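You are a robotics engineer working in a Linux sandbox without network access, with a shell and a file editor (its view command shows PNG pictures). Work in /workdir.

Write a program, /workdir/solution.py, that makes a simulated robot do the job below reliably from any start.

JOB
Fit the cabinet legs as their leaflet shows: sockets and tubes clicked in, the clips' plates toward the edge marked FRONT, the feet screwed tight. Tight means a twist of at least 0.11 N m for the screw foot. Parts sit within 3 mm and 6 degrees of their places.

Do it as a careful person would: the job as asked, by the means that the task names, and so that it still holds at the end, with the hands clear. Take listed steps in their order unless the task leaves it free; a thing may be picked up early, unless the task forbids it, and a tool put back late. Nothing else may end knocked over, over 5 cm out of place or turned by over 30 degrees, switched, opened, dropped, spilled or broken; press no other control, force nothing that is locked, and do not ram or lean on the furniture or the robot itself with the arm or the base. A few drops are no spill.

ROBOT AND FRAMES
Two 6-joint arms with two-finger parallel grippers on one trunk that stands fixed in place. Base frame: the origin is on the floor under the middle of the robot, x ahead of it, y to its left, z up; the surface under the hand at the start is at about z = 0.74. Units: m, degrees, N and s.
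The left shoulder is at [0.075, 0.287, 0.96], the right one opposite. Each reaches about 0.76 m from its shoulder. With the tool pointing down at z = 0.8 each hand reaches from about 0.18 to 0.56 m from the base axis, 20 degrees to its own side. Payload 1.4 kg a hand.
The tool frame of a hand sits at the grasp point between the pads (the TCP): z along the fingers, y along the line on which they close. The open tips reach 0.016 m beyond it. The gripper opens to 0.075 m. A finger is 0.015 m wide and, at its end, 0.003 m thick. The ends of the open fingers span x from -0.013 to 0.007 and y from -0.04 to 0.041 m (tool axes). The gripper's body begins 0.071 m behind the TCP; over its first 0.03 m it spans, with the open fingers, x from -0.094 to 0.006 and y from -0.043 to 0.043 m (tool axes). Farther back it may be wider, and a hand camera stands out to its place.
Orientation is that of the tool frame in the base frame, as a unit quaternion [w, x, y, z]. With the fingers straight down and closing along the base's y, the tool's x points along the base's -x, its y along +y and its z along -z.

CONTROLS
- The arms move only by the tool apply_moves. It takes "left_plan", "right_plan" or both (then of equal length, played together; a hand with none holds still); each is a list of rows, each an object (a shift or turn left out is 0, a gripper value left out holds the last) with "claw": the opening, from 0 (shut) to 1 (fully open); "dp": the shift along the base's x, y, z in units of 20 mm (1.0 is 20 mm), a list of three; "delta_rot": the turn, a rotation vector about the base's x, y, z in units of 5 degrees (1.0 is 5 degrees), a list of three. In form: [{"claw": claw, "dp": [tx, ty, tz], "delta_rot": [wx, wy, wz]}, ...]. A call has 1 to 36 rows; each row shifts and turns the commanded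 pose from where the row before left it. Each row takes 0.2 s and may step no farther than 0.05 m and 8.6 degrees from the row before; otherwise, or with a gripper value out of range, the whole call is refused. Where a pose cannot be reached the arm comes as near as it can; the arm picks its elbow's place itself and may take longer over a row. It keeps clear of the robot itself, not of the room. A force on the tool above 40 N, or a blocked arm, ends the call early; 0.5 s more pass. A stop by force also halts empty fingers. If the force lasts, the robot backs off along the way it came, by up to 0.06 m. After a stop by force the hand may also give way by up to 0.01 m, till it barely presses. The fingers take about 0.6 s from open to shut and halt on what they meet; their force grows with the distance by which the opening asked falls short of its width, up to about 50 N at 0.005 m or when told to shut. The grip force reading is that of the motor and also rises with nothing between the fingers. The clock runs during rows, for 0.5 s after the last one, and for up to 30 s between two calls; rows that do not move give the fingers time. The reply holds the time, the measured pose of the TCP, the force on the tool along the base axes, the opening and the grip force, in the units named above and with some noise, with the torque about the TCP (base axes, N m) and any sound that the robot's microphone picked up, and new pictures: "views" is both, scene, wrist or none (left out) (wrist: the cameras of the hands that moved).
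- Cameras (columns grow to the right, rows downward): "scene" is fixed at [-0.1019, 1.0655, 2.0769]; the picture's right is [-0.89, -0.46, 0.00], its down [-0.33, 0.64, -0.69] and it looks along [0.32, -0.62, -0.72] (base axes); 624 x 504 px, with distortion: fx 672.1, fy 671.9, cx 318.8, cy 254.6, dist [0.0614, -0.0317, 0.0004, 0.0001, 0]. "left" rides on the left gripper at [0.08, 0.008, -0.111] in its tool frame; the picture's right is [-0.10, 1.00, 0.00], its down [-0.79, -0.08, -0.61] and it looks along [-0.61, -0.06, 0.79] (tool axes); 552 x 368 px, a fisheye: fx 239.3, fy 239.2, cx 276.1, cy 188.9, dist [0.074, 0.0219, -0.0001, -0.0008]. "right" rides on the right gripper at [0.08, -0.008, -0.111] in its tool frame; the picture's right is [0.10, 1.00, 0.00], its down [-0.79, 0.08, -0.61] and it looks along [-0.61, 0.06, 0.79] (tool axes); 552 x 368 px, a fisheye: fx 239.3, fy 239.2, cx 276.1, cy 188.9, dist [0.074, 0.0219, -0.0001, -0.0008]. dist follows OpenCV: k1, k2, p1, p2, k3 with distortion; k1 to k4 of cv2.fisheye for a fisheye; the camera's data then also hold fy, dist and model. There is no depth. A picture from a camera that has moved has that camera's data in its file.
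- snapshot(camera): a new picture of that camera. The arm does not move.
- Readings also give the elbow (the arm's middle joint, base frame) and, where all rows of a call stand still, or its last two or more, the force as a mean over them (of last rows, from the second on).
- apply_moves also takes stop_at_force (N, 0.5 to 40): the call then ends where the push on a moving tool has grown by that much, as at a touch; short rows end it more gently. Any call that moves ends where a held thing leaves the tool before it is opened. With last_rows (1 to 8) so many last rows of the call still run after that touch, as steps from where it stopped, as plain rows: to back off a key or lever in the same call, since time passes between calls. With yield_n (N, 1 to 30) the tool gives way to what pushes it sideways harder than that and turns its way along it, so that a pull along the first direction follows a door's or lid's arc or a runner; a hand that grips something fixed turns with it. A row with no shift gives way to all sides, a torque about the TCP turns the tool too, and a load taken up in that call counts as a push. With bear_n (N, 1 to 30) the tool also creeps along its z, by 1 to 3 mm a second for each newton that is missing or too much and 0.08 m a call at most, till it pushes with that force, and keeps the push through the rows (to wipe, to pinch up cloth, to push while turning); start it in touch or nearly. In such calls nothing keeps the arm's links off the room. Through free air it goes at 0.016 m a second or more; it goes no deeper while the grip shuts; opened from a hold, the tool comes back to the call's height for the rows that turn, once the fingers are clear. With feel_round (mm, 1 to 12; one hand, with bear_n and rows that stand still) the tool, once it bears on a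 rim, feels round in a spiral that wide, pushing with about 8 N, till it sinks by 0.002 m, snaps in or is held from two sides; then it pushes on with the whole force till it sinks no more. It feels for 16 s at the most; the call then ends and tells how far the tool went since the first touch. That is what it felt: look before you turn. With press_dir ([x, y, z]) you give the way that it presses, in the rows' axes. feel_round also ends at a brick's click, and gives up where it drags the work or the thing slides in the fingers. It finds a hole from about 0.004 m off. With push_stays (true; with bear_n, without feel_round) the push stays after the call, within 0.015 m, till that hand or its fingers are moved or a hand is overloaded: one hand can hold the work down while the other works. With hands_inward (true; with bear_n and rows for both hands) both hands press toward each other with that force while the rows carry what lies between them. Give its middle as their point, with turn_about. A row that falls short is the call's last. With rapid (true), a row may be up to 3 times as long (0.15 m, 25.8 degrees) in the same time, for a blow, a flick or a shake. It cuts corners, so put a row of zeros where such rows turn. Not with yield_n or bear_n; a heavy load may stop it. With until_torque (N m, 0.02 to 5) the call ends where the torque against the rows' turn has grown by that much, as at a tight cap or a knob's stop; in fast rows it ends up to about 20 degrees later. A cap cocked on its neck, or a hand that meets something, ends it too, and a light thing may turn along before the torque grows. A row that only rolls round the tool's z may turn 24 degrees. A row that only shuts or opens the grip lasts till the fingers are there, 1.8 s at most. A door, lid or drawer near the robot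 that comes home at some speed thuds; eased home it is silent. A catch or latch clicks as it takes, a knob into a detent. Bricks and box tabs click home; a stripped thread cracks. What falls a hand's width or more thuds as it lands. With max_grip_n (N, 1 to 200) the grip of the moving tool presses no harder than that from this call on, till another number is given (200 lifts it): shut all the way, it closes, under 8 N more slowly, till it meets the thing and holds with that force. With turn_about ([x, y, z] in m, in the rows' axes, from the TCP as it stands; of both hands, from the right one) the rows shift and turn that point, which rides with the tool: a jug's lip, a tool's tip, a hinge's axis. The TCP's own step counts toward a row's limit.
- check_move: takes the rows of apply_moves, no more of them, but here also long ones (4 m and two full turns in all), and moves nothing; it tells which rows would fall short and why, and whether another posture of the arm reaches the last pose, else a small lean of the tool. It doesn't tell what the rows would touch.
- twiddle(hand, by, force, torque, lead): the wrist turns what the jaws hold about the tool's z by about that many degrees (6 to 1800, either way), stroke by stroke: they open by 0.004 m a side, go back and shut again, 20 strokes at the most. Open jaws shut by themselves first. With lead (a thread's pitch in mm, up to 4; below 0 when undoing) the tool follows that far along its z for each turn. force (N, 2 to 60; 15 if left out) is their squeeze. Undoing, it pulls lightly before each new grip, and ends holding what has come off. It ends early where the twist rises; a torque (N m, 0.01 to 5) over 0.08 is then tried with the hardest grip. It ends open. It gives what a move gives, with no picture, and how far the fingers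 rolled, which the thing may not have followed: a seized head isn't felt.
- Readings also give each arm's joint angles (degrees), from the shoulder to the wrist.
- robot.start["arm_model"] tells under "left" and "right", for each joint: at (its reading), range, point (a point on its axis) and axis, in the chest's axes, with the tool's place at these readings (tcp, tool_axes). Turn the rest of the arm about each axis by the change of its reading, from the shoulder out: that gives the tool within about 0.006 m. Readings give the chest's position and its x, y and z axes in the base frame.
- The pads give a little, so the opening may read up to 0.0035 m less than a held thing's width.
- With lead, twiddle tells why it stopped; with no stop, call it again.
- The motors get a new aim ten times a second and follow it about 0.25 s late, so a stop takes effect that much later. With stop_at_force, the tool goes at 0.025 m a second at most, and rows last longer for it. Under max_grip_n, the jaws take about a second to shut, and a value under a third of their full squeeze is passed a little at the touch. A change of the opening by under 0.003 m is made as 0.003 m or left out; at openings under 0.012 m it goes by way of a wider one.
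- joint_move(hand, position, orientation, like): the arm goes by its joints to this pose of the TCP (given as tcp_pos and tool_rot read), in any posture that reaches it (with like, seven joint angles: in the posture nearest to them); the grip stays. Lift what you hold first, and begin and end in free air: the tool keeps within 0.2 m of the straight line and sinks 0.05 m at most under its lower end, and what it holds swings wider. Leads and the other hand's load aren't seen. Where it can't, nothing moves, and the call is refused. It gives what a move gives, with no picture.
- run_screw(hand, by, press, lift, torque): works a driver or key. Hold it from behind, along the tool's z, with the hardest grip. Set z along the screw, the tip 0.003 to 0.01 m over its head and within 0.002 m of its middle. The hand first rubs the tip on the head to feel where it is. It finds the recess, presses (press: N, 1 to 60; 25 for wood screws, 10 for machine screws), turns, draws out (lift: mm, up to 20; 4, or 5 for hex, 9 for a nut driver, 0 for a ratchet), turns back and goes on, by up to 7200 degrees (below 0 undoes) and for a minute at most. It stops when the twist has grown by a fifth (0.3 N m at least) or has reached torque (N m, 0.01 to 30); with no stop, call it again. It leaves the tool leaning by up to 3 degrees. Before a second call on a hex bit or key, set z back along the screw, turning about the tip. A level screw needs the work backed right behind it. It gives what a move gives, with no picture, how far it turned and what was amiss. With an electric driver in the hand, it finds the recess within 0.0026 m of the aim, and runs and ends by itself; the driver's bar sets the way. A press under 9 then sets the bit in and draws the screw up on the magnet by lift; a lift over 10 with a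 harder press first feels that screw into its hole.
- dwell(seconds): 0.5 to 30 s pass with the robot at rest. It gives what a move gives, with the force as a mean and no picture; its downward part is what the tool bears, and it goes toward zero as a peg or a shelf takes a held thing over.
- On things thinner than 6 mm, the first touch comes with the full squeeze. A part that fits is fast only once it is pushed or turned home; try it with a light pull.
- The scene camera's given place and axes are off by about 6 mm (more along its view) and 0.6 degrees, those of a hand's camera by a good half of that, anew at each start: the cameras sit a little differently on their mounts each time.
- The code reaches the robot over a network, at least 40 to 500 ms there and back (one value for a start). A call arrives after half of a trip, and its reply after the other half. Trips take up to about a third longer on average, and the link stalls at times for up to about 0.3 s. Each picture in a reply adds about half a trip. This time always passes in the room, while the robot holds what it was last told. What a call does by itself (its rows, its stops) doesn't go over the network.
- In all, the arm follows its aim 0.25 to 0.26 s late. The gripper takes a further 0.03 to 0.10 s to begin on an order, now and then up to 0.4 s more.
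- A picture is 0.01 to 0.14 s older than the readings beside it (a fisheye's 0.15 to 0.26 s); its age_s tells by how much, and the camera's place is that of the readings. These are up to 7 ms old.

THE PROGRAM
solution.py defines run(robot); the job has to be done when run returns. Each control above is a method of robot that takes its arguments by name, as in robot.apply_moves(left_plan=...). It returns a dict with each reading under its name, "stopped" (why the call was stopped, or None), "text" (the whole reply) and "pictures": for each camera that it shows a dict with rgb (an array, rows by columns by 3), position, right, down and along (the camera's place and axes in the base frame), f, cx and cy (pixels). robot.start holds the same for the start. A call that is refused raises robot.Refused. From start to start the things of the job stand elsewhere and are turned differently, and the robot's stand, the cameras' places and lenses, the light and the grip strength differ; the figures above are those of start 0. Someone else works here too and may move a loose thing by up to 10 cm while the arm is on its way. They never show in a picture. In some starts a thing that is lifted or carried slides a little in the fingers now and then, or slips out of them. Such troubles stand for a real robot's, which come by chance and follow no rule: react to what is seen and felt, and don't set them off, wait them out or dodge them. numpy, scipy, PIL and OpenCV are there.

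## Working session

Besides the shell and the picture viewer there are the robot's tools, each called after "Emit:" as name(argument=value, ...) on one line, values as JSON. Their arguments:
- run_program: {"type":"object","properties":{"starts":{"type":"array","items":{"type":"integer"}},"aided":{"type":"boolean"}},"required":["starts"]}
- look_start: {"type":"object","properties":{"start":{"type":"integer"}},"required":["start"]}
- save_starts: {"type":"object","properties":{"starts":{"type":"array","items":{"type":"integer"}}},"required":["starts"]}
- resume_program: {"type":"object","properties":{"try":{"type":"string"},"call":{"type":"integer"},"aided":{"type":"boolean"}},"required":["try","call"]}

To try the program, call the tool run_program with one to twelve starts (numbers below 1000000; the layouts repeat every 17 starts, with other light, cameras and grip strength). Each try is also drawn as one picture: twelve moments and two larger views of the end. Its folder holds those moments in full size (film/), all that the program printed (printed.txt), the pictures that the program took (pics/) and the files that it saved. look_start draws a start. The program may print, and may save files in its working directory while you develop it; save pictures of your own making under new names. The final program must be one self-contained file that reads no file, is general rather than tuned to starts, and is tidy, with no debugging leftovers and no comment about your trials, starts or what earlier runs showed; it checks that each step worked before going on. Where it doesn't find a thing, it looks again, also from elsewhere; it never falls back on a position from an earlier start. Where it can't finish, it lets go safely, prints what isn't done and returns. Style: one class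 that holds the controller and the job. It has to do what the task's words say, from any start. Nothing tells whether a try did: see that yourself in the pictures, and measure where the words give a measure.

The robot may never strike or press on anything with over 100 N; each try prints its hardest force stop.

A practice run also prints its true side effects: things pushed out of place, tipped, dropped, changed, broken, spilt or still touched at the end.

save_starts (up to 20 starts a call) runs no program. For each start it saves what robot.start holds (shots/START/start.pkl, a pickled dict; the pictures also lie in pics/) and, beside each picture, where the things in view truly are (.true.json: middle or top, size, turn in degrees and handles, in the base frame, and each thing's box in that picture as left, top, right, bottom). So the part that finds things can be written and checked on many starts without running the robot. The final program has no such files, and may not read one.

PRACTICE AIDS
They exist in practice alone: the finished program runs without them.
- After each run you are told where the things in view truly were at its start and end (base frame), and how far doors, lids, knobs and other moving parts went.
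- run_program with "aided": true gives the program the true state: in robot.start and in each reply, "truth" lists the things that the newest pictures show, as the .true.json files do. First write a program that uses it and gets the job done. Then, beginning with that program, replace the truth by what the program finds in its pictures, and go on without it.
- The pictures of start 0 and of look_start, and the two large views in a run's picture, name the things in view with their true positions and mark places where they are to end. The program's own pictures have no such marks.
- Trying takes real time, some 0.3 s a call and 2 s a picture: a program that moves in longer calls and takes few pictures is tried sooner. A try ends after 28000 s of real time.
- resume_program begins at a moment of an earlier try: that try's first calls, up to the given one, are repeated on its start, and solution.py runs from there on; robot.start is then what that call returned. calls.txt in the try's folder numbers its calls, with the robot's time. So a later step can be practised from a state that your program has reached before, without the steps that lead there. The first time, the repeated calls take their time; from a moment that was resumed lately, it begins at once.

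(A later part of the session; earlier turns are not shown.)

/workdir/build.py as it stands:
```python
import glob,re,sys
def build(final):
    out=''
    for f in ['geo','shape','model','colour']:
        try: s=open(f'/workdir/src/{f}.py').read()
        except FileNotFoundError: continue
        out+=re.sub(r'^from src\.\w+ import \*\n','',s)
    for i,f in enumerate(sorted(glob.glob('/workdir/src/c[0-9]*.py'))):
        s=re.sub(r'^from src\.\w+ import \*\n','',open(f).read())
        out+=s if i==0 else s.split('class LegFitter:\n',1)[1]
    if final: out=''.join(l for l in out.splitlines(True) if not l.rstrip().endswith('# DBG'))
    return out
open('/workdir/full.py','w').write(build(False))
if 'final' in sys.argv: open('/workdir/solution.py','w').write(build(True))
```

```bash
cd /workdir && python3 build.py final && wc -l solution.py && sed -n 1,520p solution.py
```

```text
1939 solution.py
"""Fits four cabinet legs to their floor panel: sockets, tubes, plinth clips and screw feet.

The hand cameras are calibrated against the panel's holes. Parts are found by their shapes, grasped,
measured again in the fingers and fitted in the leaflet's order; every step is checked before the next.
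"""
import itertools
from types import SimpleNamespace

import cv2
import numpy as np
from scipy import ndimage
from scipy.sparse.csgraph import shortest_path
from scipy.spatial import ConvexHull
from scipy.spatial.transform import Rotation

DEG = np.pi / 180
UP = np.array([0.0, 0.0, 1.0])
HANDS = ("left", "right")


# ---------------------------------------------------------------- geometry

def rotation(v):
    """Rotation matrices of rotation vectors."""
    v = np.asarray(v, float)
    angle = np.linalg.norm(v, axis=-1)[..., None, None] + 1e-12
    k = np.zeros(v.shape[:-1] + (3, 3))
    k[..., 0, 1], k[..., 0, 2], k[..., 1, 2] = -v[..., 2], v[..., 1], -v[..., 0]
    k = k - np.swapaxes(k, -1, -2)
    return np.eye(3) + np.sin(angle) / angle * k + (1 - np.cos(angle)) / angle ** 2 * (k @ k)


def rotvec(r):
    """Rotation vectors of rotation matrices (turns under half a circle)."""
    s = 0.5 * np.stack([r[..., 2, 1] - r[..., 1, 2], r[..., 0, 2] - r[..., 2, 0],
                        r[..., 1, 0] - r[..., 0, 1]], -1)
    sine = np.linalg.norm(s, axis=-1, keepdims=True) + 1e-12
    cosine = (r[..., 0, 0] + r[..., 1, 1] + r[..., 2, 2] - 1)[..., None] / 2
    return s * np.arctan2(sine, cosine) / sine


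def frame(p=(0, 0, 0), r=np.eye(3)):
    """4 x 4 poses of positions and rotation matrices."""
    p, r = np.asarray(p, float), np.asarray(r, float)
    t = np.zeros(np.broadcast_shapes(p.shape[:-1], r.shape[:-2]) + (4, 4))
    t[..., :3, :3], t[..., :3, 3], t[..., 3, 3] = r, p, 1
    return t


def turn(x=0.0, y=0.0, z=0.0):
    return frame(r=rotation(np.stack(np.broadcast_arrays(x, y, z), -1)))


def shift(x=0.0, y=0.0, z=0.0):
    return frame(np.stack(np.broadcast_arrays(x, y, z), -1))


def inverse(t):
    r = np.swapaxes(t[..., :3, :3], -1, -2)
    return frame(-(r @ t[..., :3, 3:])[..., 0], r)


def apply(t, points):
    """Points moved by a pose, or by each of several poses."""
    if t.ndim == 2:
        return np.asarray(points) @ t[:3, :3].T + t[:3, 3]
    return np.asarray(points) @ np.swapaxes(t[..., :3, :3], -1, -2) + t[..., None, :3, 3]


def twist(v):
    v = np.asarray(v, float)
    return frame(v[..., :3], rotation(v[..., 3:]))


def untwist(t):
    return np.concatenate([t[..., :3, 3], rotvec(t[..., :3, :3])], -1)


def unit(v):
    return v / (np.linalg.norm(v, axis=-1, keepdims=True) + 1e-12)


def wrap(angle, period=2 * np.pi):
    return (angle + period / 2) % period - period / 2


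def heading(t):
    return np.arctan2(t[1, 0] - t[0, 1], t[0, 0] + t[1, 1])


def angle_between(a, b):
    return np.arctan2(np.linalg.norm(np.cross(a, b)), np.dot(a, b))


def aligning(a, b):
    """The smallest rotation that takes direction a to direction b."""
    return rotation(unit(np.cross(a, b)) * angle_between(a, b))


def blend(a, b, f):
    f = np.asarray(f, float)[..., None]
    return frame(a[:3, 3] + f * (b[:3, 3] - a[:3, 3]),
                 rotation(f * rotvec(b[:3, :3] @ a[:3, :3].T)) @ a[:3, :3])


def gauss_newton(residuals, x, steps=5):
    """Least squares on a function that takes a batch of parameter vectors."""
    for _ in range(steps):
        r = residuals(np.vstack([x, x + 1e-5 * np.eye(len(x))]))
        jacobian = (r[1:] - r[0]).T / 1e-5
        x = x - np.linalg.solve(jacobian.T @ jacobian + 1e-9 * np.eye(len(x)), jacobian.T @ r[0])
    return x, jacobian.T @ jacobian


# ---------------------------------------------------------------- the arms

FINGERS_DOWN = turn(y=np.pi)
ARM_BASE = {"left": np.array([0.06, 0.3, 0.96]), "right": np.array([0.06, -0.3, 0.96])}
LINKS = np.array([[0, 0, 0], [0.02, 0, 0], [0, 0, 0.264], [0.245, 0, 0.06], [0, 0, -0.0739], [0, 0, 0]])
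JOINT_AXES = np.array([[0, 0, 1.0], [0, 1, 0], [0, 1, 0], [0, 1, 0], [-1, 0, 0], [0, 0, -1]])
JOINT_ZERO = np.array([0, 0, 90, 90, 90, 0]) * DEG
JOINT_LOW = np.array([-140, -88, 33, -88, 25, -118]) * DEG
JOINT_HIGH = np.array([140, 118, 175, 88, 155, 118]) * DEG
WRIST_TO_TCP = np.array([0.044, 0, 0.1664])

# An arm's errors, as mean and spread: joint zeros, play, sag per N m, shift and lean of each link,
# and the seat of the camera.
ERROR_MEAN = np.concatenate([
    np.zeros(6), np.array([-0.07, -0.06, -0.01, -0.09, -0.13, -0.26]) * DEG,
    np.array([0, 0.05, 0, 0.4, 0.8, 0]) * DEG, [0, 0, -0.0025], np.zeros(15), [0, -0.76 * DEG, 0], np.zeros(21)])
ERROR_SPREAD = np.concatenate([
    np.array([1.6, 0.3, 0.3, 2.5, 2.0, 2.5]) * DEG, np.array([0.04, 0.02, 0.02, 0.06, 0.04, 0.18]) * DEG,
    np.array([0.001, 0.02, 0.03, 0.15, 0.45, 0.01]) * DEG, [0.002, 0.002, 0.0025], [0.0005] * 15,
    [0.3 * DEG] * 3, [0.15 * DEG] * 15, [0.0025, 0.0025, 0.0045], [0.25 * DEG] * 3])


def link_frames(hand, q, errors=None):
    """The frames of the six links and of the tool for joint angles q."""
    t, frames = frame(ARM_BASE[hand]), []
    for j in range(6):
        link = frame(LINKS[j], rotation((q[..., j, None] - JOINT_ZERO[j]) * JOINT_AXES[j]))
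        if errors is not None:
            t = t @ frame(errors[..., 18 + 3 * j:21 + 3 * j], rotation(errors[..., 36 + 3 * j:39 + 3 * j]))
        t = t @ link
        frames.append(t)
    return frames + [t @ FINGERS_DOWN @ frame(WRIST_TO_TCP)]


def forward(hand, q):
    return link_frames(hand, q)[-1]


def backward(hand, t):
    """Joint angles that reach tool poses t with the elbow up; NaN where they are too far."""
    wrist = t[..., :3, 3] - t[..., :3, :3] @ WRIST_TO_TCP - ARM_BASE[hand]
    q1 = np.arctan2(wrist[..., 1], wrist[..., 0])
    m = rotation(-q1[..., None] * UP) @ t[..., :3, :3] @ FINGERS_DOWN[:3, :3]
    pitch = np.arctan2(m[..., 0, 2], m[..., 2, 2])
    out = np.hypot(wrist[..., 0], wrist[..., 1]) - LINKS[1, 0] - LINKS[4, 2] * np.sin(pitch)
    up = wrist[..., 2] - LINKS[4, 2] * np.cos(pitch)
    upper, fore = LINKS[2, 2], np.linalg.norm(LINKS[3])
    cosine = (out ** 2 + up ** 2 - upper ** 2 - fore ** 2) / (2 * upper * fore)
    bend = np.arccos(np.where(np.abs(cosine) <= 1, cosine, np.nan))
    q2 = np.arctan2(out, up) - np.arctan2(fore * np.sin(bend), upper + fore * np.cos(bend))
    q3 = bend + np.arctan2(LINKS[3, 2], LINKS[3, 0])
    return np.stack([q1, q2, q3, pitch + np.pi - q2 - q3, np.pi / 2 + np.arcsin(np.clip(m[..., 1, 2], -1, 1)),
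                     -np.arctan2(m[..., 1, 0], m[..., 1, 1])], -1)


def joint_margin(q):
    """How far the nearest joint is from its end; negative where there is no solution."""
    return np.nan_to_num(np.minimum(q - JOINT_LOW, JOINT_HIGH - q).min(-1), nan=-1.0)


def gravity_torques(hand, q):
    frames = link_frames(hand, q)
    at = [f[..., :3, 3] for f in frames]
    masses = [(1, 1.5, (at[1] + at[2]) / 2), (2, 1.0, (at[2] + at[3]) / 2), (3, 0.9, at[4]),
              (5, 0.8, (frames[6] @ [-0.035, 0, -0.1, 1])[..., :3])]
    torques = np.zeros(q.shape)
    for link, mass, place in masses:
        for j in range(1, link + 1):
            axis = frames[j][..., :3, :3] @ JOINT_AXES[j]
            torques[..., j] += (axis * np.cross(place - at[j], -9.81 * mass * UP)).sum(-1)
    return torques


def true_tool(hand, q, play, errors, torques=None):
    """Where the tool truly is when the motors read q."""
    torques = gravity_torques(hand, q) if torques is None else torques
    q = q + errors[..., :6] + errors[..., 6:12] * play + errors[..., 12:18] * torques
    return link_frames(hand, q, errors)[-1]


# ---------------------------------------------------------------- cameras

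def project(lens, x):
    """Pixels of points given in the camera's frame."""
    k = lens["dist"]
    if lens["model"] == "fisheye":
        r = np.hypot(x[..., 0], x[..., 1]) + 1e-12
        a = np.arctan2(r, x[..., 2])
        s = a * a
        scale = a * (1 + s * (k[0] + s * (k[1] + s * (k[2] + s * k[3])))) / r
    else:
        depth = np.maximum(x[..., 2], 1e-3)
        s = np.minimum((x[..., 0] ** 2 + x[..., 1] ** 2) / depth ** 2, 1.0)
        scale = (1 + s * (k[0] + s * (k[1] + s * k[4]))) / depth
    return np.stack([lens["f"] * x[..., 0] * scale + lens["cx"] - 0.5,
                     lens["fy"] * x[..., 1] * scale + lens["cy"] - 0.5], -1)


def rays(lens, uv):
    """Unit directions, in the camera's frame, of pixels."""
    k = lens["dist"]
    x, y = (uv[..., 0] + 0.5 - lens["cx"]) / lens["f"], (uv[..., 1] + 0.5 - lens["cy"]) / lens["fy"]
    seen = np.hypot(x, y) + 1e-12
    terms = (k[0], k[1], k[2], k[3]) if lens["model"] == "fisheye" else (k[0], k[1], k[4], 0.0)
    a = np.linspace(0, 1.6 if lens["model"] == "fisheye" else 1.0, 800)
    a = np.interp(seen, a * (1 + sum(c * a ** (2 * i + 2) for i, c in enumerate(terms))), a)
    if lens["model"] != "fisheye":
        a = np.arctan(a)
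    return np.stack([x / seen * np.sin(a), y / seen * np.sin(a), np.cos(a)], -1)


def sample(image, uv):
    """Bilinear values of an image at pixels of any shape."""
    flat = uv.reshape(-1, 2).astype(np.float32)
    count = len(flat)
    flat = np.resize(flat, (count // 1000 + 1, 1000, 2))
    values = cv2.remap(image, flat, None, cv2.INTER_LINEAR, borderMode=cv2.BORDER_REPLICATE)
    return values.reshape((-1,) + image.shape[2:])[:count].reshape(uv.shape[:-1] + image.shape[2:])


def dark_spots(rgb):
    """Middles of small dark spots on a pale ground."""
    grey = cv2.GaussianBlur(rgb.astype(np.float32).mean(2), (0, 0), 0.6)
    ground = cv2.morphologyEx(grey, cv2.MORPH_CLOSE, cv2.getStructuringElement(cv2.MORPH_ELLIPSE, (33, 33)))
    _, labels, stats, _ = cv2.connectedComponentsWithStats((grey < 0.62 * ground).astype(np.uint8))
    square, cross = np.ones((3, 3), np.uint8), cv2.getStructuringElement(cv2.MORPH_CROSS, (3, 3))
    spots = []
    for i, (x, y, w, h, area) in enumerate(stats):
        if not (5 <= area <= 700 and area > 0.5 * w * h and max(w, h) <= 3 * min(w, h)
                and 4 <= x <= grey.shape[1] - w - 4 and 4 <= y <= grey.shape[0] - h - 4):
            continue
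        box = np.s_[y - 4:y + h + 4, x - 4:x + w + 4]
        spot = cv2.dilate(cv2.dilate((labels[box] == i).astype(np.uint8), square), cross)
        around = grey[box][cv2.dilate(spot, square) > spot]
        level = np.median(around)
        weight = np.clip((0.85 * level - grey[box]) / (0.3 * level), 0, 1) * spot
        if level > 35 and around.min() > 0.7 * level and weight.sum() > 1:
            rows, columns = np.mgrid[box]
            spots.append([(weight * columns).sum() / weight.sum(), (weight * rows).sum() / weight.sum()])
    return np.array(spots).reshape(-1, 2)


# ---------------------------------------------------------------- shapes

def cylinder(radius, low, high, bore=0.0, x=0.0, y=0.0):
    return ("cylinder", x / 1000, y / 1000, radius / 1000, bore / 1000, low / 1000, high / 1000)


def box(x, y, z):
    return ("box", np.array([x[0], y[0], z[0]]) / 1000, np.array([x[1], y[1], z[1]]) / 1000)


def first_hit(solids, eye, direction):
    """How far along each direction from the eye the solids are first met; inf for a miss."""
    direction = np.where(np.abs(direction) < 1e-9, 1e-9, direction)
    nearest = np.full(direction.shape[:-1], np.inf)
    for solid in solids:
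        if solid[0] == "box":
            a, b = (solid[1] - eye) / direction, (solid[2] - eye) / direction
            enter, leave = np.minimum(a, b).max(-1), np.maximum(a, b).min(-1)
        else:
            _, x, y, radius, bore, low, high = solid
            flat = direction[..., 0] ** 2 + direction[..., 1] ** 2
            middle = ((x - eye[0]) * direction[..., 0] + (y - eye[1]) * direction[..., 1]) / flat
            miss = ((x - eye[0]) ** 2 + (y - eye[1]) ** 2) / flat - middle ** 2
            half, hollow = (np.sqrt(np.maximum(r * r / flat - miss, 0)) for r in (radius, bore))
            a, b = (low - eye[2]) / direction[..., 2], (high - eye[2]) / direction[..., 2]
            enter, leave = np.maximum(middle - half, np.minimum(a, b)), np.minimum(middle + half, np.maximum(a, b))
            enter = np.where(np.abs(enter - middle) < hollow, middle + hollow, enter)
        nearest = np.where((enter < leave) & (enter > 0), np.minimum(nearest, enter), nearest)
    return nearest


def outline(solids, rings, eye, step):
    """Points on the edges that the eye sees, their tangents, the way to the background, and which
    of them lie on the rings (round edges on a top face, darker inside)."""
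    pieces = []

    def line(a, b, outward):
        n = max(2, int(np.linalg.norm(b - a) / step))
        pieces.append((a + (b - a) * ((np.arange(n) + 0.5) / n)[:, None], np.tile(unit(b - a), (n, 1)),
                       np.tile(outward, (n, 1)), np.zeros(n, bool)))

    def circle(middle, radius):
        a = np.linspace(0, 2 * np.pi, max(12, int(2 * np.pi * radius / step)), endpoint=False)
        radial = np.stack([np.cos(a), np.sin(a), 0 * a], 1)
        return middle + radius * radial, np.cross(UP, radial), radial

    for solid in solids:
        if solid[0] == "box":
            for along, a, b in itertools.product(range(3), (1, 2), (1, 2)):
                i, j = (along + 1) % 3, (along + 2) % 3
                start, end, outward = solid[1].copy(), solid[2].copy(), np.zeros(3)
                start[i] = end[i] = solid[a][i]
                start[j] = end[j] = solid[b][j]
                outward[i], outward[j] = 2 * a - 3, 2 * b - 3
                if (outward[i] * (eye[i] - start[i]) > 0) != (outward[j] * (eye[j] - start[j]) > 0):
                    line(start, end, unit(outward))
            continue
        _, x, y, radius, bore, low, high = solid
        for (z, cap), (r, side) in itertools.product(((low, -1), (high, 1)), ((radius, 1), (bore, -1))):
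            if r > 0:
                points, tangents, radial = circle(np.array([x, y, z]), r)
                keep = (side * (radial * (eye - points)).sum(1) > 0) != (cap * (eye[2] - z) > 0)
                pieces.append((points[keep], tangents[keep], unit(side * radial + cap * UP)[keep],
                               np.zeros(keep.sum(), bool)))
        distance = np.hypot(eye[0] - x, eye[1] - y)
        if distance > 1.05 * radius:
            for a in np.arctan2(eye[1] - y, eye[0] - x) + np.array([1, -1]) * np.arccos(radius / distance):
                radial = np.array([np.cos(a), np.sin(a), 0])
                line(radius * radial + [x, y, low], radius * radial + [x, y, high], radial)
    for radius, middle in rings:
        if unit(eye - middle)[2] > 0.3:
            points, tangents, radial = circle(middle, radius)
            pieces.append((points, tangents, radial, np.ones(len(points), bool)))
    points, tangents, outward, inner = (np.concatenate(p) for p in zip(*pieces))
    sight = unit(points - eye)
    away = unit(np.cross(sight, tangents))
    away *= np.sign((away * outward).sum(1))[:, None]
    clear = np.isinf(first_hit(solids, eye, points + 0.3 * step * away - eye))
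    keep = np.where(inner, True, clear)
    return points[keep], tangents[keep], away[keep], inner[keep]


def edge_offsets(image, at, normal, span, either=False):
    """Where along each normal the image rises most, or changes most either way, and by what share of its level."""
    steps = np.arange(-span - 1, span + 1.01, 0.5)
    line = at[:, None] + steps[:, None] * normal[:, None]
    side = normal[:, None, ::-1] * [1, -1]
    profile = (sample(image, line) + sample(image, line + side) + sample(image, line - side)) / 3
    rise = profile[:, 4:] - profile[:, :-4]
    rise = np.abs(rise) if either else rise
    steps = steps[2:-2]
    best = np.argmax((rise * np.exp(-0.5 * (steps / (0.9 * span)) ** 2))[:, 1:-1], 1) + 1
    rows = np.arange(len(at))
    for _ in range(2):
        best = np.clip(best + (rise[rows, best + 1] > rise[rows, best]) - (rise[rows, best - 1] > rise[rows, best]),
                       1, len(steps) - 2)
    a, b, c = rise[rows, best - 1], rise[rows, best], rise[rows, best + 1]
    peak = (b >= a) & (b >= c)
    return (steps[best] + 0.25 * np.clip((a - c) / np.minimum(a - 2 * b + c, -1e-6), -2, 2),
            b * peak / (np.abs(profile[rows, best + 2]) + 0.1))


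def distance(solids, points):
    """How far points are from the solids; negative inside. Bores count as filled."""
    nearest = np.full(points.shape[:-1], np.inf)
    for solid in solids:
        if solid[0] == "box":
            gap = np.maximum(solid[1] - points, points - solid[2])
        else:
            _, x, y, radius, _, low, high = solid
            gap = np.stack([np.hypot(points[..., 0] - x, points[..., 1] - y) - radius,
                            np.maximum(low - points[..., 2], points[..., 2] - high)], -1)
        nearest = np.minimum(nearest, np.linalg.norm(np.maximum(gap, 0), axis=-1) + np.minimum(gap.max(-1), 0))
    return nearest


def surface(solids):
    """Points spread over the outside of the solids."""
    points = []
    for solid in solids:
        if solid[0] == "box":
            points += itertools.product(*zip(solid[1], solid[2]))
            continue
        _, x, y, radius, _, low, high = solid
        for a in np.linspace(0, 2 * np.pi, 4 if radius < 0.005 else 12, endpoint=False):
            points += [(x + radius * np.cos(a), y + radius * np.sin(a), z)
                       for z in np.linspace(low, high, 2 + int((high - low) / 0.03))]
    return np.array(points)


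# ---------------------------------------------------------------- the kit and the gripper (mm)

TABLE = 0.74
PANEL_TOP = TABLE + 0.018
LEGS = np.array([[-0.125, -0.072], [0.125, -0.072], [-0.125, 0.072], [0.125, 0.072]])  # the front pair first
LEG_NAMES = ("first front", "second front", "first back", "second back")
PEGS = np.array([[-0.014, -0.014], [-0.014, 0.014], [0.014, -0.014], [0.014, 0.014]])
HOLES = np.c_[(LEGS[:, None] + PEGS).reshape(-1, 2), np.zeros(16)]
LABEL = np.array(list(itertools.product((-0.05, -0.045, 0.045, 0.05), (-0.107, -0.099, -0.091), [0])))

SOLIDS = {
    "socket": [cylinder(29, 9, 13), cylinder(18.85, 13, 37.6)]
    + [cylinder(4.4, 0, 9, x=x, y=y) for x, y in 1000 * PEGS],
    "tube": [cylinder(13.8, 0, 23), cylinder(15.85, 23, 84.3)],
    "clip": [cylinder(20.9, 0, 15.7, 16.6), box((-5.7, 5.7), (-32.3, -20), (0, 15.7)),
             box((-20.7, 20.7), (-35.8, -32.3), (0, 21.7))],
    "foot": [cylinder(9, 0, 25), cylinder(23.85, 25, 36.8)],
    "panel": [box((-170.2, 170.2), (-118.3, 118.3), (-17, 0))],
    "block": [box((-60, 60), (-60, 60), (0, 26.5))]}
RINGS = {"socket": [(0.0142, 0.0376 * UP)], "tube": [(0.0105, 0.0843 * UP)], "foot": [(0.0188, 0.0378 * UP)],
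         "panel": [(0.0047, hole) for hole in HOLES]}
COLOURS = ("grey", "orange", "wood", "white", "green")
COLOUR = {"socket": "grey", "tube": "grey", "foot": "grey", "clip": "orange", "block": "wood", "panel": "white"}
SURFACES = {kind: surface(solids) for kind, solids in SOLIDS.items()}
CORES = {kind: np.vstack([points, (points + points.mean(0)) / 2]) for kind, points in SURFACES.items()}


def resting(kind, x=0.0, y=0.0, lift=0.0):
    """The pose of a thing turned by so many degrees, lying on a level surface with its middle over the origin."""
    pose = turn(x * DEG, y * DEG)
    points = apply(pose, SURFACES[kind])
    return shift(*-points.mean(0)[:2], lift - points[:, 2].min()) @ pose


# The ways each thing can lie, the proper one first, and in how many headings to look for it.
RESTS = {"block": [(resting("block"), 25)],
         "socket": [(resting("socket"), 1), (resting("socket", 112), 12), (resting("socket", 180), 1)],
         "tube": [(resting("tube"), 1), (resting("tube", 90), 24)],
         "foot": [(resting("foot"), 1), (resting("foot", 59), 12), (resting("foot", 90), 12),
                  (resting("foot", 180), 1), (resting("foot", lift=0.007), 1)],
         "clip": [(resting("clip"), 24), (resting("clip", 174), 24), (resting("clip", 90), 12),
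                  (resting("clip", y=90), 12), (resting("clip", y=-90), 12)]}
ORDER = ("socket", "tube", "clip", "foot")
CLICKING = ("socket", "tube")
COUNTS = {"socket": 4, "tube": 4, "foot": 4, "clip": 2, "block": 1}

# Sections of a finger: place along it, its two edges and its thickness.
FINGER = np.array([[16, -2, 7, 3], [0, -13, 7, 6], [-20, -30, 7, 11], [-40, -56, 7, 18],
                   [-55, -85, 7, 25], [-71, -90, 7, 25]]) / 1000
ROBOT_STAND = [box((-100, 163), (-435, 435), (813, 851))] + [
    cylinder(56, 851, 990, x=60, y=y) for y in (-300, 300)]


def hand_spheres(gap):
    """Middles and radii of spheres that fill out the gripper at this opening, in the tool frame."""
    spheres = []
    for z in np.array([16, 8, 0, -10, -20, -30, -40, -47, -55, -71]) / 1000:
        low, high, thick = (np.interp(-z, -FINGER[:, 0], FINGER[:, k]) for k in (1, 2, 3))
        section = [(x, y, 0) for x in (low, high) for y in (0, thick)]
        section += [(x, thick / 2, thick / 2) for x in np.linspace(
            low + thick / 2, high - thick / 2, int((high - low) / max(thick, 0.008)) + 1)]
        spheres += [(x, side * (gap / 2 + y), z, radius) for x, y, radius in section for side in (-1, 1)]
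    spheres += [(x, y, -0.088, 0.019) for x in np.linspace(-0.08, -0.008, 4) for y in np.linspace(-0.034, 0.034, 4)]
    spheres += [(-0.044, 0, z, 0.038) for z in (-0.125, -0.166)]
    spheres += [(x, 0, -0.135, 0.014) for x in (0, 0.03, 0.055)] + [(0.085, 0, -0.122, 0.024)]
    return np.array(spheres)


def hand_mask(lens, mount, gap):
    """Where a hand's camera sees its own gripper, or nothing."""
    rows, columns = np.mgrid[:lens["size"][0], :lens["size"][1]]
    mask = (np.hypot(columns - lens["cx"], rows - lens["cy"]) > 1.15 * lens["f"]).astype(np.uint8)
    mask[:2] = mask[-2:] = 1
    hulls = [list(itertools.product((-0.094, 0.006), (-0.05, 0, 0.05), (-0.066, -0.13)))]
    for side, i in itertools.product((-1, 1), range(len(FINGER) - 1)):
        hulls.append([(x, side * (gap / 2 + y), z) for z, low, high, thick in FINGER[i:i + 2]
                      for x in (low, high) for y in (0, thick)])
    for hull in hulls:
        corners = project(lens, apply(inverse(mount), hull)).round().astype(np.int32)
        cv2.fillConvexPoly(mask, cv2.convexHull(corners), 1)
    return cv2.dilate(mask, np.ones((7, 7), np.uint8)).astype(np.float32)


def tool_pose(place, yaw=0.0, lean=0.0):
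    """The tool at a place; with a lean the fingers point away from the camera's side."""
    return frame(place) @ turn(z=yaw) @ turn(y=-np.asarray(lean)) @ FINGERS_DOWN


CELL = 0.005
MAP_CORNER = np.array([0.1, -0.8, TABLE + CELL / 2])
SPACE = (MAP_CORNER + CELL * np.moveaxis(np.mgrid[:150, :280, :22], 0, -1)).astype(np.float32)
MAP = SPACE[:, :, 0].astype(float)
OPEN = 0.075


HOME = 0.0012  # a part that is no higher over its seat is home
UPRIGHT = (-22, 10, 52)  # the least, the best and the greatest lean of the tool for a push, in degrees

# How each part is held and fitted: the width between the pads, the height of their touch on the part and how far
# beyond the TCP it lies, the grip; its turns that look the same; the height of its seat over the panel; how far
# over the seat it first meets its place, and how far over it it may be let go; the tool's leans in fitting it.
PARTS = {
    "socket": SimpleNamespace(width=0.0377, height=0.030, beyond=0.007, grip=50, symmetry=4, seat=-0.009,
                              entry=0.009, stays=0.007, leans=(18, 35, 52)),
    "tube": SimpleNamespace(width=0.0317, height=0.068, beyond=0.005, grip=50, symmetry=24, seat=0.005,
                            entry=0.0235, stays=0.018, leans=UPRIGHT),
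    "clip": SimpleNamespace(width=0.0418, height=0.011, beyond=0.0105, grip=50, symmetry=1, seat=0.0286,
                            entry=0.0607, stays=0.056, leans=(-22, 10, 42)),
    "foot": SimpleNamespace(width=0.0477, height=0.031, beyond=0.009, grip=30, symmetry=24, seat=0.0702,
                            entry=0.019, stays=0.017, leans=(-22, 5, 52))}
SLACK = 0.018  # the fingers open by so much more than a part's width
RISE = 0.035  # the hand comes and goes so high over its work
PEG_CIRCLE = 0.02
PUSHES = (6, 12, 18, 24, 29, 34)
TIME_LIMIT = 6000
PITCH = 0.003
THREAD = 0.012  # a foot that is set into its tube stands so far over its seat
STROKE_STEP = 8 * DEG
STIFFNESS = np.array([300, 300, 160, 11, 11, 8])  # of the joints, N m per radian
DRAG = np.array([0.05, 0.23, 0.13, 0.44, 0.51, 0.55]) * DEG  # how far friction holds each joint behind its aim


def grasps_of(kind):
    """Poses of the tool in a part's frame, and a number that grasps share if the part's symmetry makes them alike."""
    part = PARTS[kind]
    around, lean = np.mgrid[:24, -15:16].reshape(2, -1)
    tools = tool_pose(part.height * UP, around * 15 * DEG, lean * 10 * DEG) @ shift(-0.001, 0, -part.beyond)
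    able = np.full(len(tools), True)
    for gap, least in ((part.width + 0.004, 0.0015), (part.width + SLACK, 0.004)):
        spheres = hand_spheres(gap)
        able &= (distance(SOLIDS[kind], apply(tools, spheres[:, :3])) - spheres[:, 3]).min(1) > least
    families = np.unique((around % (24 // part.symmetry) + 24 * lean)[able], return_inverse=True)[1]
    return tools[able], families
```

```bash
cd /workdir && sed -n 520,1060p solution.py
```

```text
GRASPS = {kind: grasps_of(kind) for kind in PARTS}


# ---------------------------------------------------------------- colours

def colour_maps(rgb, white):
    """For each colour of thing, an image that rises across its outline, and one that says where it is."""
    rgb = rgb.astype(np.float32) / white.astype(np.float32)
    red, green, blue = np.moveaxis(rgb, -1, 0)
    light, greenness = rgb.mean(2), cv2.GaussianBlur(green - (red + blue) / 2, (0, 0), 0.8)
    table = (greenness > 0.06 * light) & (greenness < 0.14 * light) & (light > 0.25)
    gain = 0.6 / np.percentile(light[table], 60) if table.sum() > 4000 else 1.0
    light, greenness, redness, warmth = (np.float32(gain) * a for a in (light, greenness, red - green, red - blue))
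    edges = {"light": light, "grey": light + 3 * greenness + 1.5 * np.maximum(redness - 0.05, 0),
             "orange": 0.6 - redness, "wood": 0.6 - warmth, "white": 1.2 - light + 5 * greenness}
    light, greenness, redness, warmth, grey = (
        cv2.GaussianBlur(a, (0, 0), 0.8) for a in (light, greenness, redness, warmth, edges["grey"]))
    level = light + 0.05
    masks = {"grey": (0.56 - grey) / 0.14, "orange": (redness / level - 0.25) / 0.2,
             "wood": np.minimum(warmth / level - 0.18, 0.3 - redness / level) / 0.08,
             "white": np.minimum((light - 0.4) / 0.1, (0.065 - greenness / level) / 0.02),
             "green": np.minimum((light - 0.15) / 0.1, (greenness / level - 0.045) / 0.02)}
    return edges, (255 * np.clip(np.stack([masks[colour] for colour in COLOURS], -1), 0, 1)).astype(np.uint8)


class LegFitter:
    """The controller and the job."""

    def __init__(self, robot):
        self.robot = robot
        self.reply = robot.start
        self.random = np.random.default_rng(0)
        self.errors = {hand: ERROR_MEAN.copy() for hand in HANDS}
        self.play = {hand: np.zeros(6) for hand in HANDS}
        self.aim = {hand: self.reading(hand) for hand in HANDS}
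        self.joints = {hand: backward(hand, self.aim[hand]) for hand in HANDS}
        self.lead = {hand: np.zeros(6) for hand in HANDS}
        self.held = {hand: None for hand in HANDS}
        self.mounts = {hand: [] for hand in HANDS}
        self.lens = {}
        self.white = {}
        self.views = []
        self.panel = None
        self.loose = []
        self.fitted = {}
        self.leaning = {}
        self.fast = set()
        self.mishaps = {hand: [] for hand in HANDS}
        self.unsure = set()
        self.heard = ""
        self.table = None
        self.doubtful = None
        self.set_heights(np.where(MAP[..., 0] > 0.56, 1.05, 0.85))
        for hand in HANDS:
            self.look(hand, robot.start["pictures"][hand])

    # ------------------------------------------------------------ talking to the robot

    def call(self, name, **arguments):
        reply = getattr(self.robot, name)(**arguments)
        if "left_tcp_pos" in reply:
            self.reply = reply
            self.heard += " ".join(line for line in reply["text"].splitlines() if line.startswith("heard"))
            for hand in HANDS:
                q = backward(hand, self.reading(hand))
                if np.isfinite(q).all():
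                    moved = (q - self.joints[hand]) / np.maximum(-ERROR_MEAN[6:12], 1e-3)
                    self.play[hand], self.joints[hand] = np.clip(self.play[hand] + moved, -1, 1), q
        return reply

    def reading(self, hand):
        w, x, y, z = self.reply[hand + "_tool_rot"]
        return frame(self.reply[hand + "_tcp_pos"], Rotation.from_quat([x, y, z, w]).as_matrix())

    def tool(self, hand):
        """Where the tool truly is."""
        return true_tool(hand, self.joints[hand], self.play[hand], self.errors[hand])

    def gap(self, hand):
        return self.reply[hand + "_finger_gap"]

    def command_for(self, hand, tools, rounds=3):
        """What to command so that the tool truly gets to these poses."""
        commands = tools
        for _ in range(rounds):
            q = backward(hand, commands)
            step = inverse(true_tool(hand, q, self.play[hand], self.errors[hand])) @ tools
            commands = commands @ np.where(np.isfinite(step), step, np.eye(4))
        return commands

    def move(self, hand, plan, **options):
        """Plays rows; tells why they were stopped, if they were."""
        stopped = self.call("apply_moves", **{hand + "_plan": plan}, **options)["stopped"]
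        if stopped:
            self.aim[hand] = self.reading(hand)
        return stopped

    def follow(self, hand, commands, **options):
        """Plays commanded poses; tells why they were stopped, if they were."""
        last, rows = self.aim[hand], []
        for command in commands:
            step = untwist(inverse(last) @ command)
            count = int(max(np.linalg.norm(step[:3]) / 0.045, np.linalg.norm(step[3:]) / (8.3 * DEG))) + 1
            rows += list(blend(last, command, np.arange(1, count + 1) / count))
            last = command
        for first in range(0, len(rows), 36):
            poses = [self.aim[hand]] + rows[first:first + 36]
            stopped = self.move(hand, [{"dp": ((b[:3, 3] - a[:3, 3]) / 0.02).tolist(),
                                        "delta_rot": (rotvec(b[:3, :3] @ a[:3, :3].T) / (5 * DEG)).tolist()}
                                       for a, b in zip(poses, poses[1:])], **options)
            if stopped:
                return stopped
            self.aim[hand] = poses[-1]
        return None

    def steer(self, hand, tools, push=0.0, **options):
        """Leads the tool through poses. The commands run ahead by the joints' friction, and bend the soft joints
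        just so far that the tool, if it is held at these poses, pushes straight down with so many newtons."""
        q = backward(hand, self.command_for(hand, tools))
        if not np.isfinite(q).all():
            return "out of reach"
        leads = [np.clip((backward(hand, self.aim[hand]) - self.joints[hand]) / DRAG, -1, 1)]
        for step in np.diff(q, axis=0, prepend=self.joints[hand][None]):
            leads.append(np.clip(np.nan_to_num(leads[-1]) + 8 * step / DRAG, -1, 1))
        links = link_frames(hand, q)
        levers = np.stack([(links[j][:, :3, :3] @ JOINT_AXES[j]
                            * np.cross(UP, links[6][:, :3, 3] - links[j][:, :3, 3])).sum(-1) for j in range(6)], -1)
        self.lead[hand] = DRAG * leads[-1]
        commands = list(forward(hand, q + DRAG * leads[1:] + push * levers / STIFFNESS))
        return self.follow(hand, commands + commands[-1:] * 2, **options)

    def glide(self, hand, goal, push=0.0, step=0.012):
        """A straight move of the tool."""
        start = self.tool(hand)
        way = untwist(inverse(start) @ goal)
        count = int(max(np.linalg.norm(way[:3]) / step, np.linalg.norm(way[3:]) / (5 * DEG))) + 1
        return self.steer(hand, blend(start, goal, np.arange(1, count + 1) / count), push)

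    def trim(self, hand):
        """In free air, brings the aim as it is reckoned here into line with where the arm has come to rest."""
        aim, rest = self.aim[hand], forward(hand, self.joints[hand] + self.lead[hand])
        self.aim[hand] = blend(aim, rest, 0.3 if np.linalg.norm(aim[:3, 3] - rest[:3, 3]) < 0.004 else 1.0)

    def settle(self, hand, goal, within=0.0005):
        """A straight move through free air, corrected till the tool rests at the goal."""
        self.glide(hand, goal)
        for _ in range(6):
            miss = np.linalg.norm((goal[:3, 3] - self.tool(hand)[:3, 3]) * [1, 1, 0.5])
            if not within < miss < 0.008:
                return
            self.trim(hand)
            self.glide(hand, goal)

    def grip(self, hand, force):
        self.move(hand, [{"claw": 0.0}], max_grip_n=force)

    def open(self, hand, gap=OPEN):
        self.held[hand] = None
        for _ in range(3):
            if not self.move(hand, [{"claw": min(gap / OPEN, 1.0)}]):
                break

    # ------------------------------------------------------------ keeping clear

    def set_heights(self, heights):
        """Takes the heights of all that is not part of the job, and works out the distances from it."""
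        levels = MAP_CORNER[2] + CELL * np.arange(70)
        self.heights = heights
        self.field = CELL * (ndimage.distance_transform_edt(levels > heights[..., None]) - 0.5).astype(np.float32)

    def assembly(self, panel):
        """Kind and pose of the panel and of the parts that are fitted to it."""
        return [SimpleNamespace(kind="panel", pose=panel)] + [
            SimpleNamespace(kind=kind, pose=panel @ seat) for (kind, _), seat in self.fitted.items()]

    def things(self, but=None):
        """Everything of known shape that is not in a hand."""
        if self.panel is None:
            return []
        return self.assembly(self.panel) + [thing for thing in self.loose if thing is not but]

    def room(self, points, things):
        """How far points are from the table, the things and all else on it."""
        cells = np.moveaxis((points - MAP_CORNER) / CELL, -1, 0)
        room = np.minimum(ndimage.map_coordinates(self.field, cells, order=1, mode="nearest"), points[..., 2] - TABLE)
        for thing in things:
            local = apply(inverse(thing.pose), points)
            near = (local ** 2).sum(-1) < (np.linalg.norm(SURFACES[thing.kind], axis=1).max() + 0.07) ** 2
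            if near.any():
                room[near] = np.minimum(room[near], distance(SOLIDS[thing.kind], local[near]))
        return room

    def middle(self):
        """The middle of the work, sideways."""
        return -0.18 if self.panel is None else self.panel[1, 3]

    def bounds(self, hand):
        """Where an arm must not go: to the other arm, and into the room beside the work."""
        y, far = 1000 * self.middle(), 2000
        if hand == "left":
            return [box((-far, far), (-far, -310), (0, far)), box((150, far), (y + 580, far), (0, far))]
        return [box((-far, far), (y + 300, far), (0, far)), box((150, far), (-far, y - 680), (0, far))]

    def reach(self, hand, tools):
        """How far the joints stay from their ends at these poses."""
        reach = joint_margin(backward(hand, tools))
        near = reach > -12 * DEG
        reach[near] = joint_margin(backward(hand, self.command_for(hand, tools[near], 1)))
        return reach

    def clearance(self, hand, tools, gap, things=None, load=None):
        """The least room round the arm, and round its load, at each of these poses."""
        things = self.things() if things is None else things
        spheres = hand_spheres(gap)
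        points, radii = apply(tools, spheres[:, :3]), spheres[:, 3]
        if load is not None:
            points = np.concatenate([points, apply(tools @ load.grasp, SURFACES[load.kind])], 1)
            radii = np.pad(radii, (0, points.shape[1] - len(radii)))
        links = link_frames(hand, np.nan_to_num(backward(hand, tools)))
        shoulder, elbow, wrist = (links[j][:, None, :3, 3] for j in (1, 2, 3))
        upper = elbow - shoulder
        along = np.clip(((points - shoulder) * upper).sum(-1) / LINKS[2, 2] ** 2, 0, 1)[..., None]
        own = np.minimum(np.linalg.norm(points - shoulder - along * upper, axis=-1) - 0.039,
                         distance(ROBOT_STAND, points))
        forearm = elbow + np.linspace(0, 1, 5)[:, None] * (wrist - elbow)
        points, radii = np.concatenate([points, forearm], 1), np.append(radii, [0.045] * 5)
        room = np.minimum(self.room(points, things), distance(self.bounds(hand), points))
        room[:, :-5] = np.minimum(room[:, :-5], own)
        return (room - radii).min(1)

    def route(self, hand, goal):
        """Joint angles along a clear way to the goal, or None."""
        ends = np.array([backward(hand, self.aim[hand]), backward(hand, self.command_for(hand, goal))])
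        if not np.isfinite(ends).all():
            return None

        def room(q):
            return self.clearance(hand, true_tool(hand, q, 0, self.errors[hand]), self.gap(hand), load=self.held[hand])

        def between(a, b):
            count = int(np.abs((b - a) * [1, 1, 1, 0.6, 0.6, 0.3]).max() / (2 * DEG)) + 2
            return a + np.linspace(0, 1, count)[:, None] * (b - a)

        def clear(i, j):
            q = between(nodes[i], nodes[j])
            gone = np.linalg.norm(forward(hand, q)[:, None, :3, 3] - forward(hand, ends)[:, :3, 3], axis=-1)
            return (room(q) > np.minimum(0.016, (at_ends - 0.002 + 0.2 * gone).min(1))).all()

        at_ends, nodes = room(ends), ends
        if clear(0, 1):
            return [between(*ends)]
        for spread, inward in ((0.3, 0.0), (1.0, 0.2), (0.5, 0.5), (2.0, 0.3)):
            share = np.clip(self.random.uniform(-0.5, 1.5, (90, 1)), 0, 1)
            tools = forward(hand, ends[0] + share * (ends[1] - ends[0]))
            tools[:, :2, 3] += self.random.uniform(0, inward, (90, 1)) * (ARM_BASE[hand] - tools[:, :3, 3])[:, :2]
            tools[:, :3, 3] += self.random.normal(0, 0.03 * spread, (90, 3))
            tools[:, 2, 3] += self.random.uniform(0, 0.13, 90)
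            extra = backward(hand, tools @ twist(self.random.normal(0, 0.2 * spread, (90, 6)) * [0, 0, 0, 1, 1, 2]))
            extra = extra[joint_margin(extra) > 3 * DEG]
            nodes = np.vstack([ends, extra[room(extra) > 0.022][:30]])
            cost, checked = np.linalg.norm((nodes[:, None] - nodes) * [1, 1, 1, 0.5, 0.5, 0.3], axis=-1) + 0.1, set()
            for _ in range(50):
                lengths, before = shortest_path(cost, indices=1, return_predecessors=True)
                if np.isinf(lengths[0]):
                    break
                way = [0]
                while way[-1] != 1:
                    way.append(before[way[-1]])
                for i, j in zip(way, way[1:]):
                    if (i, j) not in checked and not clear(i, j):
                        cost[i, j] = cost[j, i] = np.inf
                        break
                    checked.add((i, j))
                else:
                    return [between(nodes[i], nodes[j]) for i, j in zip(way, way[1:])]
        return None

    def travel(self, hand, goal):
        """Takes the tool to the goal by a clear way, with the other arm out of it; tells whether it got there."""
        self.park(HANDS[hand == "left"])
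        return self.swing(hand, goal)

    def swing(self, hand, goal):
        stretches = self.route(hand, goal)
        if stretches is None:
            return False
        q = np.vstack([q[::-2][::-1] for q in stretches])
        if self.steer(hand, true_tool(hand, q, self.play[hand], self.errors[hand])):
            return False
        self.trim(hand)
        return True

    def park(self, hand):
        y = np.clip(self.middle() + 0.43, 0.29, 0.42) if hand == "left" else -0.45
        goal = tool_pose([0.25, y, 1.0], np.arctan2(y - ARM_BASE[hand][1], 0.19), 0.1)
        return np.linalg.norm(self.tool(hand)[:3, 3] - goal[:3, 3]) < 0.03 or self.swing(hand, goal)

    # ------------------------------------------------------------ pictures and calibration

    def look(self, hand, picture=None):
        """Takes a picture with a hand's camera."""
        if picture is None:
            picture = self.call("snapshot", camera=hand)["pictures"][hand]
        axes = Rotation.from_matrix(np.array([picture["right"], picture["down"], picture["along"]]).T)
        camera = frame(picture["position"], axes.as_matrix())
        self.mounts[hand].append(inverse(self.reading(hand)) @ camera)
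        self.lens[hand] = {key: picture[key] for key in ("model", "f", "fy", "cx", "cy", "dist")}
        self.lens[hand]["size"] = picture["rgb"].shape
        read = frame(self.reading(hand)[:3, 3], (camera @ inverse(self.given_mount(hand)))[:3, :3])
        view = SimpleNamespace(hand=hand, rgb=picture["rgb"], lens=self.lens[hand], q=backward(hand, read),
                               play=self.play[hand], gap=self.gap(hand), seen=None)
        self.place_view(view)
        if self.white:
            self.develop(view)
        else:
            self.views.append(view)
        return view

    def given_mount(self, hand):
        mounts = np.array(self.mounts[hand])
        return frame(mounts[:, :3, 3].mean(0), Rotation.from_matrix(mounts[:, :3, :3]).mean().as_matrix())

    def mount(self, hand):
        """The camera's true pose in the tool frame."""
        return self.given_mount(hand) @ twist(self.errors[hand][54:])

    def place_view(self, view):
        view.tool = true_tool(view.hand, view.q, view.play, self.errors[view.hand])
        view.pose = view.tool @ self.mount(view.hand)

    def develop(self, view):
        """Works out a picture's colours, and where the robot hides the table in it."""
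        view.edges, view.masks = colour_maps(view.rgb, self.white[view.hand])
        rows, columns = view.rgb.shape[:2]
        ways = rays(view.lens, np.stack(np.meshgrid(np.arange(1, columns, 3), np.arange(1, rows, 3)), -1))
        stand = np.isfinite(first_hit(ROBOT_STAND, view.pose[:3, 3], ways @ view.pose[:3, :3].T))
        stand = cv2.resize(cv2.dilate(stand.astype(np.float32), np.ones((5, 5))), (columns, rows))
        view.blind = (stand + hand_mask(view.lens, self.mount(view.hand), view.gap) > 0.5).astype(np.uint8)

    def colours_at(self, views, points):
        """The colours that the pictures show at the points, where the gripper does not hide them."""
        colours = [np.zeros((0, 3))]
        for view in views:
            pixels = project(view.lens, apply(inverse(view.pose), points))
            hidden = sample(hand_mask(view.lens, self.mount(view.hand), view.gap), pixels)
            colours.append(sample(view.rgb, pixels)[hidden < 0.5])
        return np.vstack(colours)

    def balance_colours(self):
        """Takes the panel's top for white."""
        points = apply(self.panel, 0.02 * np.mgrid[-4:5, -3:4, :1].reshape(3, -1).T)
        self.white = {hand: np.median(self.colours_at(self.sightings(hand), points), axis=0) for hand in HANDS}
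        for view in self.views:
            self.develop(view)

    def look_around(self, hand, points, count, earlier=(), lowest=0.86):
        """Yields pictures that show the points from ways that the earlier ones did not."""
        number = 2500
        tools = tool_pose(points[self.random.integers(len(points), size=number)],
                          self.random.uniform(-2.6, 2.6, number), self.random.uniform(-0.35, 0.65, number))
        tools = tools @ shift(self.random.uniform(-0.06, 0.03, number), self.random.normal(0, 0.07, number),
                              -self.random.uniform(0.11, 0.27, number))
        tools = tools[(self.reach(hand, tools) > 7 * DEG) & (tools[:, 2, 3] > lowest)][:400]
        tools = tools[self.clearance(hand, tools, OPEN) > 0.02]
        cameras = np.concatenate([tools @ self.mount(hand)] + [view.pose[None] for view in earlier])
        local = apply(inverse(cameras), points)
        hidden = sample(hand_mask(self.lens[hand], self.mount(hand), OPEN), project(self.lens[hand], local))
        ways = unit(cameras[:, None, :3, 3] - points)
        hidden += [first_hit(ROBOT_STAND, eye, points - eye) < 1 for eye in cameras[:, :3, 3]]
        worth = ((hidden < 0.5) * np.minimum(1, 0.3 / np.linalg.norm(local, axis=-1)) ** 2
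                 * np.clip(4 * (ways[..., 2] - 0.35), 0, 1))
        novelty, untried = np.ones(worth.shape), list(range(len(tools)))

        def count_in(i):
            novelty[:] *= 1 - 0.9 * worth[i] * np.exp(-((ways - ways[i]) ** 2).sum(-1) / 0.25)

        for i in range(len(tools), len(cameras)):
            count_in(i)
        while count and untried:
            best = untried.pop(np.argmax((worth * novelty).sum(1)[untried]))
            if self.travel(hand, tools[best]):
                count_in(best)
                count -= 1
                yield self.look(hand)

    def spots_on_panel(self, view):
        """The dark spots of a picture, and where they would lie at the height of the panel's top."""
        spots = dark_spots(view.rgb)
        ways = rays(view.lens, spots) @ view.pose[:3, :3].T
        spots, ways = spots[ways[:, 2] < -0.15], ways[ways[:, 2] < -0.15]
        return spots, view.pose[:3, 3] + ways * (PANEL_TOP - view.pose[2, 3]) / ways[:, 2:]

    def sight_holes(self, view, panel, groups):
        """Works out the camera's pose over the panel from at least so many of its groups of four holes."""
        camera, (spots, flat) = inverse(panel) @ view.pose, self.spots_on_panel(view)
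        flat = apply(inverse(panel), flat)[:, :2]
        holes, pixels = [], []
        for leg, middle in enumerate(LEGS):
            near = np.flatnonzero(np.linalg.norm(flat - middle, axis=1) < 0.055)[:12]
            for four in map(list, itertools.combinations(near, 4)):
                square = flat[four] - flat[four].mean(0)
                order = 2 * (square[:, 0] > 0) + (square[:, 1] > 0)
                if len(set(order)) == 4 and np.abs(square - PEGS[order]).max() < 0.0055:
                    holes += list(4 * leg + order)
                    pixels += list(spots[four])
                    break
        if len(holes) < 4 * groups:
            return False

        def residuals(x):
            return (project(view.lens, apply(inverse(camera @ twist(x)), HOLES[holes])) - pixels).reshape(len(x), -1)

        x, information = gauss_newton(residuals, np.zeros(6), 8)
        if not np.sqrt(np.mean(residuals(x[None]) ** 2)) < 0.35:
            return False
        view.seen, view.doubt = camera @ twist(x), np.linalg.inv(information) * 0.15 ** 2
        return True

    def panel_guesses(self, view):
        """Poses of the panel, but for half a turn, that would explain three groups of spots in a picture."""
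        flat = self.spots_on_panel(view)[1]
        groups = np.unique(np.linalg.norm(flat[:, None] - flat, axis=-1) < 0.05, axis=0)
        for corner, long, short in itertools.permutations([flat[g].mean(0) for g in groups if g.sum() == 4], 3):
            sides = np.linalg.norm([long - corner, short - corner], axis=1) / (2 * LEGS[3])
            if np.abs(sides - 1).max() < 0.25:
                yield frame((long + short) / 2) @ turn(z=np.arctan2(*(long - corner)[1::-1]))

    def sightings(self, hand):
        return [view for view in self.views if view.hand == hand and view.seen is not None]

    def find_panel(self):
        ground = MAP[30:90:6, 90:200:6].reshape(-1, 3)
        searches = [self.look_around(hand, ground, 4) for hand in HANDS * 3]
        for view in itertools.chain(list(self.views), *searches):
            if any(self.sight_holes(view, guess, 3) for guess in self.panel_guesses(view)):
                found = view.pose @ inverse(view.seen)
                self.panel = shift(*found[:2, 3], PANEL_TOP) @ turn(z=heading(found))
                self.fit_errors()
                self.set_heights(np.where(MAP[..., 0] > self.panel[0, 3] + 0.2, 1.05, 0.85))
                return True
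        return False

    def calibrate(self, hand):
        """Takes pictures of the holes from many postures, to which the arm's errors are fitted."""
        for view in self.look_around(hand, apply(self.panel, HOLES), 24):
            guesses = [guess @ turn(z=np.pi * round((heading(self.panel) - heading(guess)) / np.pi))
                       for guess in self.panel_guesses(view)]
            if any(self.sight_holes(view, guess, 2) for guess in guesses + [self.panel]):
                self.fit_errors()
            if len(self.sightings(hand)) >= 11:
                break
        return len(self.sightings(hand)) >= 5

    def face_front(self):
        """Turns the panel's frame so that the blue label lies at its front edge; tells whether that is plain."""
        blue = []
        for side in (self.panel, self.panel @ turn(z=np.pi)):
            seen = self.colours_at(self.views, apply(side, LABEL))
            blue.append(np.median((seen[:, 2] - seen[:, 0]) / (seen[:, 2] + seen[:, 0] + 1)) if len(seen) else np.nan)
        if blue[1] > blue[0]:
            self.panel = self.panel @ turn(z=np.pi)
        return abs(blue[0] - blue[1]) > 0.08

    def fit_errors(self):
        sightings = {}
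        for hand in HANDS:
            views = self.sightings(hand)
            if views:
                q, mount = np.array([view.q for view in views]), self.given_mount(hand)
                shaken = forward(hand, q[:, None] + np.diag([0.05, 0.04, 0.04, 0.07, 0.08, 0.12]) * DEG)
                shake = untwist(inverse(forward(hand, q) @ mount)[:, None] @ shaken @ mount)
                doubt = (np.array([view.doubt for view in views]) + np.swapaxes(shake, 1, 2) @ shake
                         + np.diag([0.0002] * 3 + [0.03 * DEG] * 3) ** 2)
                sightings[hand] = (q, np.array([view.play for view in views]), gravity_torques(hand, q), mount,
                                   np.array([view.seen for view in views]), np.linalg.inv(np.linalg.cholesky(doubt)))

        def panel(x):
            return self.panel @ shift(0.01 * x[..., 120], 0.01 * x[..., 121]) @ turn(z=0.02 * x[..., 122])

        def errors(x, hand):
            return ERROR_MEAN + ERROR_SPREAD * (x[..., :60] if hand == "left" else x[..., 60:120])

        def residuals(x):
            terms = [x[:, :120], 0.01 * x[:, 120:]]
            for hand, (q, play, torques, mount, seen, weight) in sightings.items():
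                e = errors(x, hand)[:, None]
                cameras = true_tool(hand, q, play, e, torques) @ mount @ twist(e[..., 54:])
                misses = untwist(inverse(cameras) @ panel(x)[:, None] @ seen)
                terms.append((weight @ misses[..., None]).reshape(len(x), -1))
            return np.hstack(terms)

        start = np.concatenate([(self.errors[hand] - ERROR_MEAN) / ERROR_SPREAD for hand in HANDS] + [np.zeros(3)])
        x, _ = gauss_newton(residuals, start, 4)
        self.errors, self.panel = {hand: errors(x, hand) for hand in HANDS}, panel(x)
        for view in self.views:
            self.place_view(view)

    def survey(self, hand):
        """Takes pictures of the table on a hand's side of the panel."""
        side = 1 if hand == "left" else -1
        ground = MAP[18:125:7, ::7].reshape(-1, 3)
        across = side * (ground[:, 1] - self.panel[1, 3])
        ground = ground[(across > 0.12) & (across < 0.5)]
        return list(self.look_around(hand, ground, 9, self.views))

    # ------------------------------------------------------------ finding things

    def worth(self, view, points):
        """How well a picture shows the points, and their pixels."""
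        local = apply(inverse(view.pose).astype(points.dtype), points)
        pixels, far = project(view.lens, local), np.linalg.norm(local, axis=-1)
        steep = np.clip(4 * ((view.pose[2, 3] - points[..., 2]) / far - 0.3), 0, 1)
        return (sample(view.blind, pixels) < 0.5) * np.minimum(1, 0.3 / far) ** 2 * steep, pixels

    def best_views(self, views, thing, count):
        points = apply(thing.pose, SURFACES[thing.kind][::3])
        worth = np.array([self.worth(view, points)[0].mean() for view in views])
        return [views[i] for i in np.argsort(-worth)[:count] if worth[i] > 0.1]

    def contour(self, view, thing, others, pegs=False):
        """Points of a thing's outline that a picture should show, the image's normals there, and which are rings."""
        camera, eye = inverse(view.pose), view.pose[:3, 3]
        solids = [box((-170.2, 170.2), (-118.3, 118.3), (-0.5, 0))] if thing.kind == "panel" else SOLIDS[thing.kind]
        step = 0.006 if thing.kind in ("panel", "block") else 0.0025
        points, along, away, inner = outline(solids, RINGS.get(thing.kind, []), apply(inverse(thing.pose), eye), step)
        keep = points[:, 2] > 0.0089 if thing.kind == "socket" and not pegs else np.full(len(points), True)
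        keep &= points[:, 2] < 0.0089 if pegs else True
        points, along, away = (apply(thing.pose, p) for p in (points, points + 1e-4 * along, points + 0.002 * away))
        pixels, along_px, away_px = (project(view.lens, apply(camera, p)) for p in (points, along, away))
        normals = unit(along_px - pixels)[:, ::-1] * [1, -1]
        normals *= np.sign(((away_px - pixels) * normals).sum(1))[:, None]
        keep &= sample(view.blind, pixels) < 0.5
        for other in others:
            if other is not thing and np.linalg.norm(other.pose[:2, 3] - thing.pose[:2, 3]) < 0.3:
                local = inverse(other.pose)
                hit = first_hit(SOLIDS[other.kind], apply(local, eye), (away - eye) @ local[:3, :3].T)
                keep &= hit > np.where((COLOUR[other.kind] == COLOUR[thing.kind]) & ~inner, 1e6, 0.995)
        return points[keep], normals[keep], inner[keep]
```

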